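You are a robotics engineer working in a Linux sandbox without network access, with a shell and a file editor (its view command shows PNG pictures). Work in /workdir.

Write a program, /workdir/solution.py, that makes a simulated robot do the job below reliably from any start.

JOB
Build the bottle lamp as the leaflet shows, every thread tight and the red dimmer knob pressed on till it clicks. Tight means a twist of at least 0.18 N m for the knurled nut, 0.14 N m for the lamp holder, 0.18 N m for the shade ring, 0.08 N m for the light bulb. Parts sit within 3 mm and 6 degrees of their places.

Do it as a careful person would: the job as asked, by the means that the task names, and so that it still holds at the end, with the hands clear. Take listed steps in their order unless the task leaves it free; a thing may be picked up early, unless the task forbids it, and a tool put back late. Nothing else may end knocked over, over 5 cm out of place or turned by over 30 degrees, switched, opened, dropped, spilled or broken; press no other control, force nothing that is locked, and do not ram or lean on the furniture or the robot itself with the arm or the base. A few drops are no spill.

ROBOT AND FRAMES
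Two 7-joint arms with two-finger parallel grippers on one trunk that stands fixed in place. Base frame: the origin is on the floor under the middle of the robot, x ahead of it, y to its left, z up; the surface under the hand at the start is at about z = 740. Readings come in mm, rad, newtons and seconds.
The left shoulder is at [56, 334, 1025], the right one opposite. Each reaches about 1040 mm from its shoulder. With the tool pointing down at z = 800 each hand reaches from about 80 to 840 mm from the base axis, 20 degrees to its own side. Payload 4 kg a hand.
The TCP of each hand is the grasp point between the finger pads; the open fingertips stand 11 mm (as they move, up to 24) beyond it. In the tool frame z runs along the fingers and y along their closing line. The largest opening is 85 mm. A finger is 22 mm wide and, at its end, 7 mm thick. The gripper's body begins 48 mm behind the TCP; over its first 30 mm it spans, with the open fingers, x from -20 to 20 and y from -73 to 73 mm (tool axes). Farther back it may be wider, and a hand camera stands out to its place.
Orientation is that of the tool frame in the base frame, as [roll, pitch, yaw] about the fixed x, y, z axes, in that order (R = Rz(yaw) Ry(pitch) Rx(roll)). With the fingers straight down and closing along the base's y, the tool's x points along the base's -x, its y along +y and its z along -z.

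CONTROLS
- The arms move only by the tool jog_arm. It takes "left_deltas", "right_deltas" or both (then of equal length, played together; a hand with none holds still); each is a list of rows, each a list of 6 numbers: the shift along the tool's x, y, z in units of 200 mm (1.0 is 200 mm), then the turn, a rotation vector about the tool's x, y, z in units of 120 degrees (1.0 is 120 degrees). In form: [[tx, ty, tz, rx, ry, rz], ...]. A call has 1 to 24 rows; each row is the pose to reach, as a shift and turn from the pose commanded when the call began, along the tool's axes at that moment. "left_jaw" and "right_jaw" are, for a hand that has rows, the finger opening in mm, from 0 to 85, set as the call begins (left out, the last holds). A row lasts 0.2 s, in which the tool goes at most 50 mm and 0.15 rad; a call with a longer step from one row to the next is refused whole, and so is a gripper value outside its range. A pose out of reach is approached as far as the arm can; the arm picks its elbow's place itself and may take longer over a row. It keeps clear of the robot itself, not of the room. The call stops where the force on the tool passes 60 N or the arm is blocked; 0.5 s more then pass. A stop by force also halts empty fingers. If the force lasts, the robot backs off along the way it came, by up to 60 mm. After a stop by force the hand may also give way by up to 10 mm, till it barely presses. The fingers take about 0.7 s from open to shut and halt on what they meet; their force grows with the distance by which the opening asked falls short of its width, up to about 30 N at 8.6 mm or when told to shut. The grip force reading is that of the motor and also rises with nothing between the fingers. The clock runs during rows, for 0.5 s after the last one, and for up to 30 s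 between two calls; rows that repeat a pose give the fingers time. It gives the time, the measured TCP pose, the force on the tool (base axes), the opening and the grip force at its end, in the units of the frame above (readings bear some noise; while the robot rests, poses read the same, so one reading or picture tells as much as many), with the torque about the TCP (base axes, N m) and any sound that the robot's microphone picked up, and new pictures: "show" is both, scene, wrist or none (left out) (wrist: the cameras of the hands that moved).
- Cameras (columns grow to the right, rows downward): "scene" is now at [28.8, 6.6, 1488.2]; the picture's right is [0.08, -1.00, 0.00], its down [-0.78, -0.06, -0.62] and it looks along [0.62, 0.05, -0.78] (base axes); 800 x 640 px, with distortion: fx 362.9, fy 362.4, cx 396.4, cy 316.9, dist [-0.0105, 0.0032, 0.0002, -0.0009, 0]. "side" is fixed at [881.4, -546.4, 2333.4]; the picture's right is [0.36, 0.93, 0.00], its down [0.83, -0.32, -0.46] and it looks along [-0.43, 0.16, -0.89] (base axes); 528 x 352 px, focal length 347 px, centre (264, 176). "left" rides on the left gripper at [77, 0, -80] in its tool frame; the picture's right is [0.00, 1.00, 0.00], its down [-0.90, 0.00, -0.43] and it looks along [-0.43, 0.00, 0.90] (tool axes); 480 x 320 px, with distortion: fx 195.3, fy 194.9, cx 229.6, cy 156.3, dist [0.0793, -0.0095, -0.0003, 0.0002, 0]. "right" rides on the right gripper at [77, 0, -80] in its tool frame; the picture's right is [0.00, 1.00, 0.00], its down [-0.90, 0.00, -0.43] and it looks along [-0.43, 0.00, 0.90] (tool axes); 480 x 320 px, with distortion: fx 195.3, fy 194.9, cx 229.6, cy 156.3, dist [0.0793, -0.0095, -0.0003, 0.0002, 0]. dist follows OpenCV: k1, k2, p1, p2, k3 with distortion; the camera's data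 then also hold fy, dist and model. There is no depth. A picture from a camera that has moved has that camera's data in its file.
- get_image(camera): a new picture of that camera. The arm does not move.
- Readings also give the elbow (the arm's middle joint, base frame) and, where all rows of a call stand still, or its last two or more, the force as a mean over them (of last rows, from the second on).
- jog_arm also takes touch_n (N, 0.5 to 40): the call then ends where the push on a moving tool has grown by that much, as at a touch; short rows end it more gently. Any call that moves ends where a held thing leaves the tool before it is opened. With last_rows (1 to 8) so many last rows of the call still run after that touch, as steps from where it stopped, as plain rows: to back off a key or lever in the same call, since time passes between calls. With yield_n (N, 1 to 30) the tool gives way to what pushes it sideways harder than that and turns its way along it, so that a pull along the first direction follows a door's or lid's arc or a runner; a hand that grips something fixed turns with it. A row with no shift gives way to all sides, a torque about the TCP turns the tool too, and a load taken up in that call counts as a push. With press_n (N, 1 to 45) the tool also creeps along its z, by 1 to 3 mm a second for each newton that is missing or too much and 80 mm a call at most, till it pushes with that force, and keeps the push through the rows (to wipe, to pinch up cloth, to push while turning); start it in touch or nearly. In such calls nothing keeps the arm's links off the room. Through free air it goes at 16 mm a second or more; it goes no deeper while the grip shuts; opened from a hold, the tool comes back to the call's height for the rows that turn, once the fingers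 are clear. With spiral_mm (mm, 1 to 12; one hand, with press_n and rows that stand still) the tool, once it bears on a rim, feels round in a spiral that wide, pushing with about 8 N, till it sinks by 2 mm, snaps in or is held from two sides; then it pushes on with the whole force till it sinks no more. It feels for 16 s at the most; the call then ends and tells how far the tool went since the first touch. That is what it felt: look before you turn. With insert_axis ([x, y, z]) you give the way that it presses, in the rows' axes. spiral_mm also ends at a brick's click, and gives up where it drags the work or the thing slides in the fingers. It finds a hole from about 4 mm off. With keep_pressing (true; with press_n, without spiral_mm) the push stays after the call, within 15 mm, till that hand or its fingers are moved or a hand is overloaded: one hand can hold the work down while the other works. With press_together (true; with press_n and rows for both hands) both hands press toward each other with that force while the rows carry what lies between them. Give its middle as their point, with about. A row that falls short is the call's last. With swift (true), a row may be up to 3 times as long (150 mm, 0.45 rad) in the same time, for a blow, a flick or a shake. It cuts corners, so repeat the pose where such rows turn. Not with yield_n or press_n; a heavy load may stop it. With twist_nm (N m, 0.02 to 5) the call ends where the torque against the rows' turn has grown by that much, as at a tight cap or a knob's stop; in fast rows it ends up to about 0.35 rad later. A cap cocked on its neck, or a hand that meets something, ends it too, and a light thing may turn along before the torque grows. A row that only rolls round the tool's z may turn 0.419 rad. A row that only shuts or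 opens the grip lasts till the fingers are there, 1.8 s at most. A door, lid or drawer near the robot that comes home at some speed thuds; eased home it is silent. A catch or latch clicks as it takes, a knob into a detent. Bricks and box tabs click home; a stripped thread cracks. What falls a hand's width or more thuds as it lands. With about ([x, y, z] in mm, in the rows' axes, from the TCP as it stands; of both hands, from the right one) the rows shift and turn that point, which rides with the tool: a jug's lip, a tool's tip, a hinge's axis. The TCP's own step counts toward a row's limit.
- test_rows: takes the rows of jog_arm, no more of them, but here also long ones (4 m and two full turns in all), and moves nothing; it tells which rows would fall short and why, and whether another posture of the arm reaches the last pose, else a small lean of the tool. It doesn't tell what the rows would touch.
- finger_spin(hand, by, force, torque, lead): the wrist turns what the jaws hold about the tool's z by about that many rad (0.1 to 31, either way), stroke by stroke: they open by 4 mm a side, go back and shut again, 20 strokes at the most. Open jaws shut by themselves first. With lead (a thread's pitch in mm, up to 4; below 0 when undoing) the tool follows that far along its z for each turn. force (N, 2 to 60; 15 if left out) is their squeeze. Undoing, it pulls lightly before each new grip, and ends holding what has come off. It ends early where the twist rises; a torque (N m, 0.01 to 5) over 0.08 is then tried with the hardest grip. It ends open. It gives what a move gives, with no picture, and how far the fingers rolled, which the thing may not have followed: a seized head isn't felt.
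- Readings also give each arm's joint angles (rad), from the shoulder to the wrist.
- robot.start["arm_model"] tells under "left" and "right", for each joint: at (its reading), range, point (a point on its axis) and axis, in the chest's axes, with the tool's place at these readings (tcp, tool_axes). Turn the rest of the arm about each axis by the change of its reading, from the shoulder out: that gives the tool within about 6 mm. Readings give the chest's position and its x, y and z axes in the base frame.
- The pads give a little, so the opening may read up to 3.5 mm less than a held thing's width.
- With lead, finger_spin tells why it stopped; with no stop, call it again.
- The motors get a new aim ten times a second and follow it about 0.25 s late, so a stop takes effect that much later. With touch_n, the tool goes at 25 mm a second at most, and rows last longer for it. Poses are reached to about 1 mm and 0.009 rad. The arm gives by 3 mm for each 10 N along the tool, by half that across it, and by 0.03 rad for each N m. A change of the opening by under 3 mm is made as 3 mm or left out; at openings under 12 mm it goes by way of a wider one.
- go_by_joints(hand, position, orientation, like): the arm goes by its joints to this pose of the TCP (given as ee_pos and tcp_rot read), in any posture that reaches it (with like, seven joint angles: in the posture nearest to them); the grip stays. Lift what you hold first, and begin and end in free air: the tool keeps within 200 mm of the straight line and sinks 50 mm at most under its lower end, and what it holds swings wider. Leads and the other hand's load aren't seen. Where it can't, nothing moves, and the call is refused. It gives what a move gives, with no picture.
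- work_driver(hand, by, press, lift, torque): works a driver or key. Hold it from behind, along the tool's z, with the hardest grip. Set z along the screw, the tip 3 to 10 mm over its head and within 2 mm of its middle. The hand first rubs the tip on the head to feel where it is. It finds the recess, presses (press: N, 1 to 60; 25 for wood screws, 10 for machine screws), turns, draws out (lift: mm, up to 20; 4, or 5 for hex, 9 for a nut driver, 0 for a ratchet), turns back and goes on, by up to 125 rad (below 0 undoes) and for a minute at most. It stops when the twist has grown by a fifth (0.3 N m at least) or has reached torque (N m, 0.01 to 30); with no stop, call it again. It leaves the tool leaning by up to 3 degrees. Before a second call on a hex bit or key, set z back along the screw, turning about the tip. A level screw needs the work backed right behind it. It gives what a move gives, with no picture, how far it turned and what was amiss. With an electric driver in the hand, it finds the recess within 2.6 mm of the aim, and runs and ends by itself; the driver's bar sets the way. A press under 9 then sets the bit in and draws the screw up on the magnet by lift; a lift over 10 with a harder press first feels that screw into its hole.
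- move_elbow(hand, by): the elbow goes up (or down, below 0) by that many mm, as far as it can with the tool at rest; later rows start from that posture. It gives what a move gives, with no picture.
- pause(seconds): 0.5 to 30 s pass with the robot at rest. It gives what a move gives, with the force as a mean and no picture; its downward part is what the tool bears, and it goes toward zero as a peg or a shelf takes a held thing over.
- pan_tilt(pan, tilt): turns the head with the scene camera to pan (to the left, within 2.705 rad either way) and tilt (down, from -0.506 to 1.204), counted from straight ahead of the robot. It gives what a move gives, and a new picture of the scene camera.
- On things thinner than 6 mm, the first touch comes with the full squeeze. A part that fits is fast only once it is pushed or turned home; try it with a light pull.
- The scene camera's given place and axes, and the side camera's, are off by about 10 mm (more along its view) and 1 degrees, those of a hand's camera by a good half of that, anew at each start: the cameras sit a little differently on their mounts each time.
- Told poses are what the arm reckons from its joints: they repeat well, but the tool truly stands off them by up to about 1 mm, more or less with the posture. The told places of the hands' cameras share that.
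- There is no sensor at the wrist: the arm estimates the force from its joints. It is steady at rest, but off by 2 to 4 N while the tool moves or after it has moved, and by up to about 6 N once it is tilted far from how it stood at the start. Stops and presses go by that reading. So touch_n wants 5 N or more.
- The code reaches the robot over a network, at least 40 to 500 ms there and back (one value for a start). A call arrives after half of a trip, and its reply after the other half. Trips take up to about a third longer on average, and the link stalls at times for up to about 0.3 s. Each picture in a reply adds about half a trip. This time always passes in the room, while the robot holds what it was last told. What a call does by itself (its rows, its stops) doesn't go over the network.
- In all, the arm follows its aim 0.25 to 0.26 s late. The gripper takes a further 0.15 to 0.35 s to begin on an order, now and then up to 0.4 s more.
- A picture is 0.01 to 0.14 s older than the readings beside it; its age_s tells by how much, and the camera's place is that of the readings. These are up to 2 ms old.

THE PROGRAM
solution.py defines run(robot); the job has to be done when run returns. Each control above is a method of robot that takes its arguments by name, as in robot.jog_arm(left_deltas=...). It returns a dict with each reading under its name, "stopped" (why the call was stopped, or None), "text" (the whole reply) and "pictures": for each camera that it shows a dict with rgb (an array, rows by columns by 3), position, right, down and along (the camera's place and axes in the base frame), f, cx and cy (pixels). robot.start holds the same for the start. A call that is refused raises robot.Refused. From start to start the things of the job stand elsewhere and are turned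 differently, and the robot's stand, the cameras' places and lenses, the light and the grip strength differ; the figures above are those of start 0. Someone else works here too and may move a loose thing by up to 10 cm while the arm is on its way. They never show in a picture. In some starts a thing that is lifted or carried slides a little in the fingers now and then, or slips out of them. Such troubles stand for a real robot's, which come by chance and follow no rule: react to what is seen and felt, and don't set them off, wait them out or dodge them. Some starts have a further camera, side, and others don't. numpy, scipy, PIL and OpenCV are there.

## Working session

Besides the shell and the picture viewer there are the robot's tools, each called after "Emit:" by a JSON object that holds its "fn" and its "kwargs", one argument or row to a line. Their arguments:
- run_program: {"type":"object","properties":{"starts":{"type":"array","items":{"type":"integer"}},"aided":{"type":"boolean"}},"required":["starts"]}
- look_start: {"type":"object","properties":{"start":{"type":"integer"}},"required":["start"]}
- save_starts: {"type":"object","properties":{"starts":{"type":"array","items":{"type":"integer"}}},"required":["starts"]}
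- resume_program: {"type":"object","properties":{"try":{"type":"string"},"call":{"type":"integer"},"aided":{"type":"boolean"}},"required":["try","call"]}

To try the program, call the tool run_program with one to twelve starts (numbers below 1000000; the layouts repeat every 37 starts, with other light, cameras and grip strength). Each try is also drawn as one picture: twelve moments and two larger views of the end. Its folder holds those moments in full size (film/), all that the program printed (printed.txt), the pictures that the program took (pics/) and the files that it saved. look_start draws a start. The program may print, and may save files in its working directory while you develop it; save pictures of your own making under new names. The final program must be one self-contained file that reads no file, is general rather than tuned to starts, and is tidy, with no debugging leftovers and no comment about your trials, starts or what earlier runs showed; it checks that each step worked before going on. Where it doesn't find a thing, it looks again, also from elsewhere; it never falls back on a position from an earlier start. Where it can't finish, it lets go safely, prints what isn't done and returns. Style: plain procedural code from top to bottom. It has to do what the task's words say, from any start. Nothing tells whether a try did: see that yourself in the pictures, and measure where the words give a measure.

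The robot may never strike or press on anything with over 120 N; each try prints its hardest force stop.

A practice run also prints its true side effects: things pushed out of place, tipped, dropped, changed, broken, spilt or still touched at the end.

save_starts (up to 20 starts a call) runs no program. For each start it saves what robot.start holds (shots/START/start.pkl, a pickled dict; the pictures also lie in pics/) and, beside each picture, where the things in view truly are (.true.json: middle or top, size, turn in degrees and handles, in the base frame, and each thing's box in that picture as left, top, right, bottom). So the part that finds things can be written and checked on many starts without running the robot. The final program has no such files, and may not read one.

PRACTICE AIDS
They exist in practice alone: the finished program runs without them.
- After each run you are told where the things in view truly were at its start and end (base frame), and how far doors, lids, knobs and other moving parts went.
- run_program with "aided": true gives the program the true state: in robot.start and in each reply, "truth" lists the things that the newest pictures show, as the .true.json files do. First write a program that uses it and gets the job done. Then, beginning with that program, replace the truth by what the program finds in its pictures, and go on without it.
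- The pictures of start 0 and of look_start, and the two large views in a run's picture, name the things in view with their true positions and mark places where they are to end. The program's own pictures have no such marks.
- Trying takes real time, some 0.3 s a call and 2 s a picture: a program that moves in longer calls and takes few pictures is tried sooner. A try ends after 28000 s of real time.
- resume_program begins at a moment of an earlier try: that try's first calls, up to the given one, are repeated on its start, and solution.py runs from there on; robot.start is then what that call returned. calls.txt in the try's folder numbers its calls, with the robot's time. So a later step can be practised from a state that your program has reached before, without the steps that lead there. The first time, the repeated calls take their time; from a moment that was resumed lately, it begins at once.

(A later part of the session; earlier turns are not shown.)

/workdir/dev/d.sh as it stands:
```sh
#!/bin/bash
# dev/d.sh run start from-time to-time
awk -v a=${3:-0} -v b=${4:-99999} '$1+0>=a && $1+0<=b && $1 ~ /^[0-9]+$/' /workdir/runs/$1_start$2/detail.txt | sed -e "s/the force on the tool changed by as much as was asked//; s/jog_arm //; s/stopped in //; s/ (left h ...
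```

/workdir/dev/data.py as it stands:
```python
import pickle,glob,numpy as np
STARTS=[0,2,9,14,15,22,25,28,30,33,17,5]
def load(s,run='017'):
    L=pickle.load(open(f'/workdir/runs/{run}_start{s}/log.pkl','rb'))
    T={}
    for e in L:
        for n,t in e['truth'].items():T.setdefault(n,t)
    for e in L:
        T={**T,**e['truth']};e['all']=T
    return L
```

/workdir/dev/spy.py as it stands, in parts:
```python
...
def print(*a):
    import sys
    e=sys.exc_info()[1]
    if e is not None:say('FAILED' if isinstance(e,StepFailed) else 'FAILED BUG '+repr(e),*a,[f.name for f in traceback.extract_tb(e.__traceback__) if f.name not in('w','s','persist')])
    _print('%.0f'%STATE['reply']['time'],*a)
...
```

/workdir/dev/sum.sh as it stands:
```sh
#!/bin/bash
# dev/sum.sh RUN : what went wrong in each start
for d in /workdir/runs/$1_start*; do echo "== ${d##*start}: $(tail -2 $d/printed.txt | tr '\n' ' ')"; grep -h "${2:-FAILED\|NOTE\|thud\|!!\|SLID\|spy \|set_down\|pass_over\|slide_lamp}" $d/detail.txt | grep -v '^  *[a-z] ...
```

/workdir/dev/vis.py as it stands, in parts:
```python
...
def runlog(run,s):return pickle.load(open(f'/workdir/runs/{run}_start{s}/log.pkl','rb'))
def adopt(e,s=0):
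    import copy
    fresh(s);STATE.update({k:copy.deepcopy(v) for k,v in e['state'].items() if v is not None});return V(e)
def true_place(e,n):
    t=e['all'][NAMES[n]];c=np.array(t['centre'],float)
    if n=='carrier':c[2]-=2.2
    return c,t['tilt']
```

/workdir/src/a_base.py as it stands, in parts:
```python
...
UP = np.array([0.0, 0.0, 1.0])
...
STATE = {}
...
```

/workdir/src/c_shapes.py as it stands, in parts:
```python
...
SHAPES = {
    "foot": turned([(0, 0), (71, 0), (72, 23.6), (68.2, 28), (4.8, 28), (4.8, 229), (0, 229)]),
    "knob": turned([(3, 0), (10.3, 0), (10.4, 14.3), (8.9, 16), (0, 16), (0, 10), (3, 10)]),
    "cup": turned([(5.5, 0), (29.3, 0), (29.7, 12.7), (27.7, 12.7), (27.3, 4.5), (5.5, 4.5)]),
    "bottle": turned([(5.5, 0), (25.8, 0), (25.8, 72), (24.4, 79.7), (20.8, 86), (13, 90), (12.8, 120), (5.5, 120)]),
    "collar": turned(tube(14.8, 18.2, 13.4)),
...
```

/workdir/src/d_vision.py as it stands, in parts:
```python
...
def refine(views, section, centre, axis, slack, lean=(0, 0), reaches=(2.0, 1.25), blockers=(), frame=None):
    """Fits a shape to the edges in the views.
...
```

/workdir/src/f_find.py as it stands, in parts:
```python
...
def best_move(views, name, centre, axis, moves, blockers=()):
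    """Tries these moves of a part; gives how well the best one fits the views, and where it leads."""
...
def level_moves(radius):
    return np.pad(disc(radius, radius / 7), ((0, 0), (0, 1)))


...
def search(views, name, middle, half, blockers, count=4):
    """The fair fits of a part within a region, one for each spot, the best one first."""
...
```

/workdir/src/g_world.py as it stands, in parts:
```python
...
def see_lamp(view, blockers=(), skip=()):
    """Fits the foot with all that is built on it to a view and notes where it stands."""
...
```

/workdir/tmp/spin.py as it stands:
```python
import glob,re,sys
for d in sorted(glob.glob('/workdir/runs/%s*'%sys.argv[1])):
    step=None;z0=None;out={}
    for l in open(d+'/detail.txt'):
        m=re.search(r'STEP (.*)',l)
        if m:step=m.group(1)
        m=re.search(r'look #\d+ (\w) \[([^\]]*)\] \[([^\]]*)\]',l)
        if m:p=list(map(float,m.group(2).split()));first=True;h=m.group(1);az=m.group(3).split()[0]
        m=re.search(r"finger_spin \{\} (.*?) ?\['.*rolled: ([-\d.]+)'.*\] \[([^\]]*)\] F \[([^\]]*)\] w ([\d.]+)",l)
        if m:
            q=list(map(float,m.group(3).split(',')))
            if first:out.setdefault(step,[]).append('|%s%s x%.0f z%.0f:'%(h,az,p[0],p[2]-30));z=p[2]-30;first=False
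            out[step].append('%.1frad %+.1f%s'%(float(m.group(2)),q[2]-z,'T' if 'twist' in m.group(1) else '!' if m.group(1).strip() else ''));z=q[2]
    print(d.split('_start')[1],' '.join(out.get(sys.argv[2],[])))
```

Emit:
{"fn": "run_program", "kwargs": {
  "starts": [13],
  "aided": true
}}

```text
start 13: the program ran to its end; ended at 217 s after 105 calls; force stops 0; side effects: none; picture: runs/024_start13/film.png
truly, at the start (base frame, mm): lamp foot middle [537.0, 49.0, 863.0], turned 84.0 degrees; brass foot cup middle [410.0, 365.0, 755.0], turned 8.0 degrees; drilled bottle middle [623.0, 233.0, 809.0], turned 151.0 degrees; twine collar middle [517.0, 211.0, 756.0], turned -177.0 degrees; brass neck cap middle [407.0, 238.0, 755.0], turned -25.0 degrees; yellow wooden bead middle [592.0, 344.0, 760.0], turned -35.0 degrees; white spacer middle [585.0, 399.0, 754.0], turned -8.0 degrees; green wooden bead middle [359.0, 292.0, 758.0], turned 25.0 degrees; shade carrier middle [438.0, -353.0, 755.0], turned 113.0 degrees; lamp shade middle [658.0, -324.0, 807.0], turned 50.0 degrees; knurled nut middle [543.0, 382.0, 754.0], turned 6.0 degrees; lamp holder middle [369.0, -61.0, 768.0], turned -84.0 degrees; shade ring middle [552.0, -178.0, 755.0], turned -90.0 degrees; light bulb middle [481.0, -195.0, 765.0], turned -69.0 degrees; dimmer knob middle [434.0, -63.0, 757.0], turned 94.0 degrees; lamp project board middle [522.0, 22.0, 752.0], turned -90.0 degrees
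truly, at the end (base frame, mm): lamp foot middle [537.0, 50.0, 863.0], turned 84.0 degrees; brass foot cup middle [410.0, 365.0, 755.0], turned 8.0 degrees; drilled bottle middle [623.0, 233.0, 809.0], turned 151.0 degrees; twine collar middle [517.0, 211.0, 756.0], turned -177.0 degrees; brass neck cap middle [407.0, 238.0, 755.0], turned -25.0 degrees; yellow wooden bead middle [592.0, 344.0, 760.0], turned -35.0 degrees; white spacer middle [585.0, 399.0, 754.0], turned -8.0 degrees; green wooden bead middle [359.0, 292.0, 758.0], turned 25.0 degrees; shade carrier middle [438.0, -353.0, 755.0], turned 113.0 degrees; lamp shade middle [658.0, -324.0, 807.0], turned 50.0 degrees; knurled nut middle [543.0, 382.0, 754.0], turned 6.0 degrees; lamp holder middle [369.0, -60.0, 768.0], turned -84.0 degrees; shade ring middle [552.0, -178.0, 755.0], turned -90.0 degrees; light bulb middle [481.0, -195.0, 765.0], turned -69.0 degrees; lamp project board middle [522.0, 22.0, 752.0], turned -90.0 degrees; painted t-shirt middle [690.0, 607.0, 772.0], its own corners (two of the hem, then the upper outer ends) [[611.0, 602.0, 741.0], [683.0, 611.0, 741.0], [739.0, 508.0, 741.0], [635.0, 683.0, 741.0]], the middle of its top edge [774.0, 584.0, 745.0], 21% lying open
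CRASH RuntimeError('enough')
216 robot time 216, cpu 34
```

```bash
cd /workdir && dev/d.sh 024 13 160 230 | sed 's/, / /g' | cut -c1-330 | head -50
```

```text
 160 {'press_n': 45.0} [591.6 43.3 817.9] F [-7.0 -5.8 44.9] w 0.0
 161 {'press_n': 45.0} ['heard: snap'] [591.4 43.1 817.5] F [-5.5 -3.9 44.8] w 0.0
 167 press_knob True 
 176 look #15 r [525. 65. 826.] [-20. 60. 0.] 
 176 see_lamp err [-0. 0.1 0.5] tilt 0(0) 
 176 see_on_lamp rise 0.0 knob err [0.6 0.8 0. ] tilt 0(0) true [777.0 793.0] 
 176 STEP cup
 180 J move_elbow 0 r [526. 65. 827.] [-20. 60. 0.] [1.262 1.023 0.182 1.543 1.194 0.986 -2.435] [1.16 1.02 0.0 1.54 1.31 1.1 -2.48]
 180 T {'stopped': None 'every row is in reach': ''} every row is in reach
 183 J 7 r [ 562. -62. 1009.] [-26. 52. -13.] [1.025 0.628 0.14 1.518 0.942 1.182 -1.719] [0.94 0.63 0.0 1.51 1.01 1.24 -1.76]
 183 T {'stopped': None 'every row is in reach': ''} every row is in reach
 186 J 8 r [ 484. -400. 1023.] [-14. 5. -24.] [0.208 0.335 0.096 1.621 0.421 1.272 -0.475] [0.14 0.34 0.0 1.62 0.45 1.28 -0.51]
 186 T {'stopped': None 'every row is in reach': ''} every row is in reach
 188 J 4 r [ 369. -499. 1060.] [0. 0. 0.] [-0.607 0.112 -0.115 1.695 0.01 1.332 0.494] [-0.5 0.11 0.0 1.7 -0.0 1.33 0.51]
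 188 T {'stopped': None 'every row is in reach': ''} every row is in reach
 192 J 7 l [440. 366. 857.] [ -0. -10. -0.] [-0.6 0.693 -0.792 1.803 0.52 1.072 -0.419] [-0.08 0.54 0.0 1.82 0.02 0.96 0.07]
 192 look #16 l [440. 366. 857.] [ -0. -10. -0.] 
 192 inspect cup score 0.69 err [0.5 0. 0.4] tilt 0(0) 
 192 plan_grasp plan_placing right merit -14.4 phi 50 tool [90. 50. 0.] jaw 75 
 195 J move_elbow 0 l [440. 366. 857.] [ -0. -10. -0.] [-0.321 0.571 -0.34 1.815 0.222 0.974 -0.126] [-0.08 0.54 0.0 1.82 0.02 0.96 0.07]
 195 T {'stopped': None 'every row is in reach': ''} every row is in reach
 199 J 7 l [ 369. 499. 1059.] [ 0. -0. -0.] [-0.738 0.124 -0.267 1.689 0.035 1.333 0.463] [-0.5 0.11 0.0 1.7 0.0 1.33 0.5]
 199 T {'stopped': None 'every row is in reach': ''} every row is in reach
 202 J 9 r [ 470. -121. 1009.] [60. 34. 17.] [-0.353 0.351 -0.531 1.84 -0.6 0.904 1.168] [0.05 0.3 0.0 1.85 -0.79 1.02 1.33]
 202 T {'stopped': None 'every row is in reach': ''} every row is in reach
 205 J 10 r [353. 247. 887.] [90. 50. -0.] [0.302 0.937 -0.909 1.822 -0.864 -0.084 1.752] [0.86 0.7 0.0 1.85 -1.81 0.54 2.36]
 211 J move_elbow 0 r [353. 246. 887.] [90. 50. -0.] [0.435 0.824 -0.656 1.829 1.168 -0.141 -0.391] [0.86 0.7 0.0 1.85 -1.82 0.54 2.36]
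 211 T {'stopped': None 'every row is in reach': ''} every row is in reach
 213 J 4 r [411. 357. 799.] [90. 50. 0.] [0.459 1.297 -0.963 1.353 1.257 0.202 -0.157] [0.91 1.05 0.0 1.38 -1.63 0.49 2.11]
 213 look #17 r [411. 357. 799.] [90. 50. 0.] 
 213 track True cup score 0.74 err [ 0.2 -0.1 0.4] tilt 0(0) 
 213 T {'stopped': None 'every row is in reach': ''} every row is in reach
 215 J 1 r [411. 357. 800.] [90. 50. -0.] [0.461 1.295 -0.962 1.354 1.257 0.201 -0.161] [0.91 1.05 0.0 1.38 -1.64 0.49 2.12]
 215 T {'stopped': None 'every row is in reach': ''} every row is in reach
 216 J 1 r [410. 357. 800.] [90. 50. -0.] [0.463 1.292 -0.955 1.358 1.258 0.195 -0.168] [0.91 1.05 0.0 1.38 -1.64 0.49 2.12]
 216 Traceback (most recent call last):
```

```bash
cd /workdir && dev/d.sh 024 13 140 162 | sed 's/, / /g' | cut -c1-130; cat > tmp/knob.py <<'E'
import glob,re,sys,pickle,numpy as np
for d in sorted(glob.glob('/workdir/runs/%s*'%sys.argv[1])):
    L=pickle.load(open(d+'/log.pkl','rb'));k=[e for e in L if e['step']=='cup'][0]['all']['dimmer knob']['centre'][:2]
    out=[];look=''
    for l in open(d+'/detail.txt'):
        if 'STEP cup' in l:break
        m=re.search(r'look #\d+ (\w) \[([^\]]*)\] \[([^\]]*)\]',l)
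        if m and not out:look=m.group(1)+' '+' '.join(m.group(3).split()[:2])
        m=re.search(r"press_n': ([\d.]+)\}.*\] \[([^\]]*)\] F \[([^\]]*)\]",l)
        if m and float(m.group(1))>10:
            p=np.array(m.group(2).split(','),float)[:2]-k;F=np.array(m.group(3).split(','),float)
            out.append('%d%s(%.1f %.1f|%.0f %.0f)'%(float(m.group(1)),'*' if 'snap' in l else '',*p,*F[:2]))
    print(d.split('_start')[1],look,*(out if len(out)<4 else [out[0],'..']+out[-2:]))
E
python3 tmp/knob.py 022
```

```text
 145 look #14 r [588. 45. 843.] [-60. -15. -0.] 
 145 see_lamp err [ 2.7 -3.1 0.5] tilt 0(0) !! 
 153 {'press_n': 15.0} [591.7 43.1 818.9] F [-0.5 -2.2 13.8] w 0.0
 155 {'press_n': 24.0} [591.9 42.9 818.3] F [-4.6 -4.6 24.6] w 0.0
 156 {'press_n': 32.0} [591.9 43.0 818.2] F [-5.8 -4.9 32.4] w 0.0
 158 {'press_n': 39.0} [591.7 43.2 818.1] F [-6.4 -5.4 38.8] w 0.0
 160 {'press_n': 45.0} [591.6 43.3 817.9] F [-7.0 -5.8 44.9] w 0.0
 161 {'press_n': 45.0} ['heard: snap'] [591.4 43.1 817.5] F [-5.5 -3.9 44.8] w 0.0
11 r -90. -22. 15*(0.5 2.2|-3 -1)
13 l 15. -22. 15(-0.1 -1.1|-2 3) 24(0.7 -0.9|-4 3) 32*(0.6 -0.8|-5 4)
16 r 120. -22. 15(-1.3 -0.3|-2 -2) .. 32(-1.7 0.7|-6 -3) 39*(-1.2 -0.2|-6 -6)
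18 r 120. -22. 15(1.4 -0.5|-2 -0) 24*(1.4 -0.7|-5 -6)
2 l -135. -22. 15(1.0 0.3|-3 4) 24*(1.2 0.1|-5 6)
21 l -165. -22. 15(2.9 0.9|-4 -1) 24*(3.0 0.9|-4 2)
23 l -165. -22. 15(1.4 0.7|-3 2) 24(1.8 0.5|-5 3) 32*(1.6 0.8|-4 2)
24 l -120. -21. 15(0.4 1.8|-4 4) 24*(0.1 2.3|-4 4)
27 r -180. -22. 15*(1.3 -1.8|-3 -3)
29 l 180. -22. 15(3.9 0.0|-1 1) 24*(3.1 0.0|-2 4)
31 l 75. -22. 15(-0.6 -1.8|-2 2) 24(-0.2 -1.9|-4 3) 32*(-0.5 -1.7|-6 3)
32 l -165. -22. 15*(1.8 0.5|-2 1)
```

```bash
cd /workdir && dev/sum.sh 022 "FAILED\|NOTE\|thud\|spy \|set_down\|pass_over\|slide_lamp\|blocked" 9 | grep -v "cup: the right\|collar: it is nowhere" | cut -c1-140 | awk '/== 13/{s=1} /== 16/{s=0} !s' | head -70; python3 tmp/spin.py 022 nut | head -5
```

```text
== 11: 1279 The lamp is built. 1279 robot time 1279, cpu 68 
== 16: 1419 The lamp is built. 1419 robot time 1419, cpu 86 
 120 set_down left 
 248 NOTE move_elbow right 192.08402139706072
 324 FAILED collar: it is no longer where it was ['fetch', 'pick']
== 18: 1320 The lamp is built. 1320 robot time 1320, cpu 67 
== 2: 965 Not done: collar, cap, yellow bead, spacer, green bead, nut, holder, carrier, ring, bulb, shade 965 robot time 965, cpu 101 
 306 FAILED collar: it does not sit right on the lamp ['fit_part']
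 740 FAILED collar: there is no way to pick it up ['fetch']
 958 FAILED collar: there is no way to pick it up ['fetch']
== 21: 1304 The lamp is built. 1304 robot time 1304, cpu 67 
 108 set_down right 
 745 NOTE move_elbow left 165.51269445218554
== 23: 1380 The lamp is built. 1380 robot time 1380, cpu 85 
 1136 FAILED bulb: the lamp is not where it was ['line_up', 'see_lamp']
 1154 set_down left 
== 24: 1329 The lamp is built. 1329 robot time 1329, cpu 79 
 108 FAILED knob: it is no longer where it was ['fetch', 'pick']
== 27: 1422 The lamp is built. 1422 robot time 1422, cpu 78 
 468 FAILED green bead: it is no longer where it was ['fetch', 'pick']
 1359 FAILED shade: it is no longer where it was ['fetch', 'pick']
== 29: 1388 The lamp is built. 1388 robot time 1388, cpu 69 
 1156 FAILED bulb: no clear way for the left hand ['line_up', 'travel', 'follow']
 1166 set_down left 
== 31: 1479 The lamp is built. 1479 robot time 1479, cpu 74 
 126 set_down right 
 1010 FAILED carrier: it slipped out of the fingers ['fetch', 'pick', 'shift', 'move']
== 32: 1419 The lamp is built. 1419 robot time 1419, cpu 70 
 173 jog_arm {} stopped in row 4 (right hand): the held thing left the tool ['heard: thud'] [479.1, 192.2, 950.1] F [-1.3, 0.7, 1.2] w 19.2
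 175 FAILED cup: it slipped out of the fingers ['line_up', 'travel', 'follow', 'jog', 'call']
 177 follow NOTE short right [ 27.9 -56.3 103.5] [0.881, 0.737, -0.415, 1.038, 0.958, 1.407, -1.625] 
 1405 FAILED shade: it does not sit right on the lamp ['fit_part']
11 |l-30. x572 z991: 6.2rad -0.4 6.2rad -0.7 6.2rad -3.6 6.2rad -0.6 6.2rad -2.1 6.2rad -1.3 0.2rad +0.3T
13 
16 |r30. x548 z992: 6.2rad -1.2 6.2rad -1.7 6.2rad -1.5 6.2rad -1.2 6.2rad -1.2 6.2rad -1.7 0.2rad -0.1T
18 |r45. x486 z990: 6.2rad +0.0 6.2rad -2.4 6.2rad -0.4 6.2rad -0.7 6.2rad -2.1 6.2rad -1.4 0.6rad +0.1T
2 
```

```bash
cd /workdir && export OMP_NUM_THREADS=1 OPENBLAS_NUM_THREADS=1 && dev/d.sh 022 23 1115 1137; dev/d.sh 022 29 1135 1157; dev/d.sh 022 32 1385 1420; dev/d.sh 022 27 1345 1360; cat > tmp/knob2.py <<'E'
exec(open('/workdir/dev/vis.py').read())
E1=[];E2=[]
for d in [d for r in ('021','022','024') for d in sorted(glob.glob('/workdir/runs/%s*'%r))]:
    run,s=os.path.basename(d).split('_start');s=int(s);L=runlog(run,s)
    for k,e in enumerate(L):
        if e['ctx'][-1:]!=['press_knob']:continue
        v=adopt(e,s);t=true_place(e,'knob')[0];c0=STATE['parts']['knob']['centre'];see_lamp(v);c=STATE['parts']['knob']['centre'];c=np.r_[c[:2],787]
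        f=refine([v],SHAPES['knob'],best_move([v],'knob',c,UP,level_moves(7.0))[1],UP,(3,3,0))
        E1.append((c-t)[:2]);E2.append((f[0]-t)[:2]);print(s,(c0-t)[:2].round(1),E1[-1].round(1),E2[-1].round(1),'%.2f'%f[2],end=' | ' if len(E1)%2 else '\n')
print([np.sqrt((np.array(x)**2).sum(1).mean()) for x in (E1,E2)])
E
python3 tmp/knob2.py | tail -8
```

```text
 1117 look #67 l [720. 138. 827.] [-65. 1. 0.] 
 1117 track True bulb score 0.78 err [1.4 2.3 0.8] tilt 71(72) !! 
 1124 grip True w 41.1 
 1136 look #68 l [ 610. 120. 1090.] [-169. -70. 0.] 
 1136 see_hold bulb moved [0.7 0.5 0.5] 0.3 deg err [ 0.7 0.8 -0. ] tilt 0(3) | prior err [0.5 0.3 0.8] tilt 0(3)
 1136 FAILED bulb: the lamp is not where it was ['fit_part', 'put_on', 'line_up', 'see_lamp']
 1136 screw_down True 
 1140 look #66 l [ 476. -41. 1097.] [-140. -10. -0.] 
 1140 see_lamp err [0.8 0.5 0.5] tilt 0(0) 
 1140 see_on_lamp rise -0.5 ring err [ 0.8 0.5 -0.2] tilt 0(0) true [1001.0, 1013.0] 
 1140 STEP bulb
 1143 look #67 l [ 383. -154. 872.] [-140. -10. -0.] 
 1143 inspect bulb score 0.79 err [0.9 0.9 0.8] tilt 71(72) 
 1143 plan_grasp plan_placing left merit -11.6 phi -70 tool [-111. -0. -19.] jaw 58 
 1147 look #68 l [ 430. -127. 825.] [-111. 0. -19.] 
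 1147 track True bulb score 0.69 err [0.7 0.5 0.8] tilt 71(72) 
 1154 grip True w 41.3 
 1156 FAILED bulb: no clear way for the left hand ['fit_part', 'put_on', 'line_up', 'travel', 'follow']
 1388 look #77 r [ 405. 67. 1208.] [78. 30. -0.] 
 1388 see_hold shade moved [ 3. 0.1 -0.5] 1.9 deg err [0.4 2.1 1.5] tilt 2(1) | prior err [-0.1 -0.2 -0.4] tilt 0(1)
 1388 see_lamp err [0.7 0.2 0.5] tilt 0(0) 
 1391 touch row 19 [535.7, 66.6, 1116.2] F [-1.4, 1.2, -0.1] w 17.7
 1396 touch row 2 [535.5, 66.8, 1116.3] F [-2.0, 0.9, 0.0] w 17.7
 1397 lower_part True underside 998.2 
 1401 look #78 r [ 528. 22. 1241.] [80. 30. 0.] 
 1401 see_lamp err [1. 0.4 0.5] tilt 0(0) 
 1401 see_on_lamp rise None shade score 0.23 err [0.5 0.1 0. ] tilt 0(0) true [995.0, 1111.0] 
 1405 look #79 r [ 487. 71. 1240.] [ 0. 30. 0.] 
 1405 see_lamp err [ 1.7 -0.3 0.5] tilt 0(0) 
 1405 see_on_lamp rise None shade none true [995.0, 1111.0] 
 1405 FAILED shade: it does not sit right on the lamp ['fit_part']
 1414 look #80 l [ 529. 120. 1240.] [-80. 30. -0.] 
 1414 see_lamp err [ 0.1 -0.8 0.5] tilt 0(0) 
 1414 see_on_lamp rise 0.0 shade err [0.1 1.2 0. ] tilt 0(0) true [995.0, 1111.0] 
 1414 STEP hands
 1359 look #77 l [ 530. -290. 905.] [-37. 30. -0.] 
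 1359 track False shade score 0.49 err [0.8 0.6 0. ] tilt 0(0) 
 1359 FAILED shade: it is no longer where it was ['fit_part', 'put_on', 'fetch', 'pick']
6 [ 1.4 -0.9] [ 2.6 -0.5] [ 0.5 -0.6] 0.82 | 6 [1.  1.2] [1.3 0.8] [-0.1  0. ] 0.88
11 [-0.3  0.6] [-0.5  0.8] [-0.6 -0.2] 0.96 | 13 [-1.4 -1.7] [-0.2 -0.6] [0.2 0.1] 0.96
16 [ 0.5 -1.2] [-0.4 -0.4] [0.2 0.1] 0.93 | 18 [ 0.  -1.2] [ 1.1 -1.2] [ 1.2 -0.8] 0.95
2 [ 0.7 -1. ] [ 0.7 -0.2] [-0.3 -0.3] 0.91 | 21 [0.7 0.2] [1.2 0.4] [-0.4 -0.3] 0.80
23 [-0.4 -0.2] [0.5 0.7] [-0.4  1.4] 0.93 | 24 [-1.2  0.4] [0.2 1.1] [0.5 1.4] 0.85
27 [ 0.4 -1.1] [ 1.2 -0.8] [0.8 0.1] 0.95 | 29 [-0.1  0.6] [2.5 0.4] [ 0.4 -0.7] 0.98
31 [0.8 1. ] [-0.6 -0.7] [ 0.1 -0.2] 0.94 | 32 [0.5 1.1] [1.  0.9] [-0.9 -0.1] 0.89
13 [ 1.4 -1.4] [ 3.2 -3.4] [-0.2 -2. ] 0.98 | [np.float64(2.031941173523356), np.float64(1.1347583316770233)]
```

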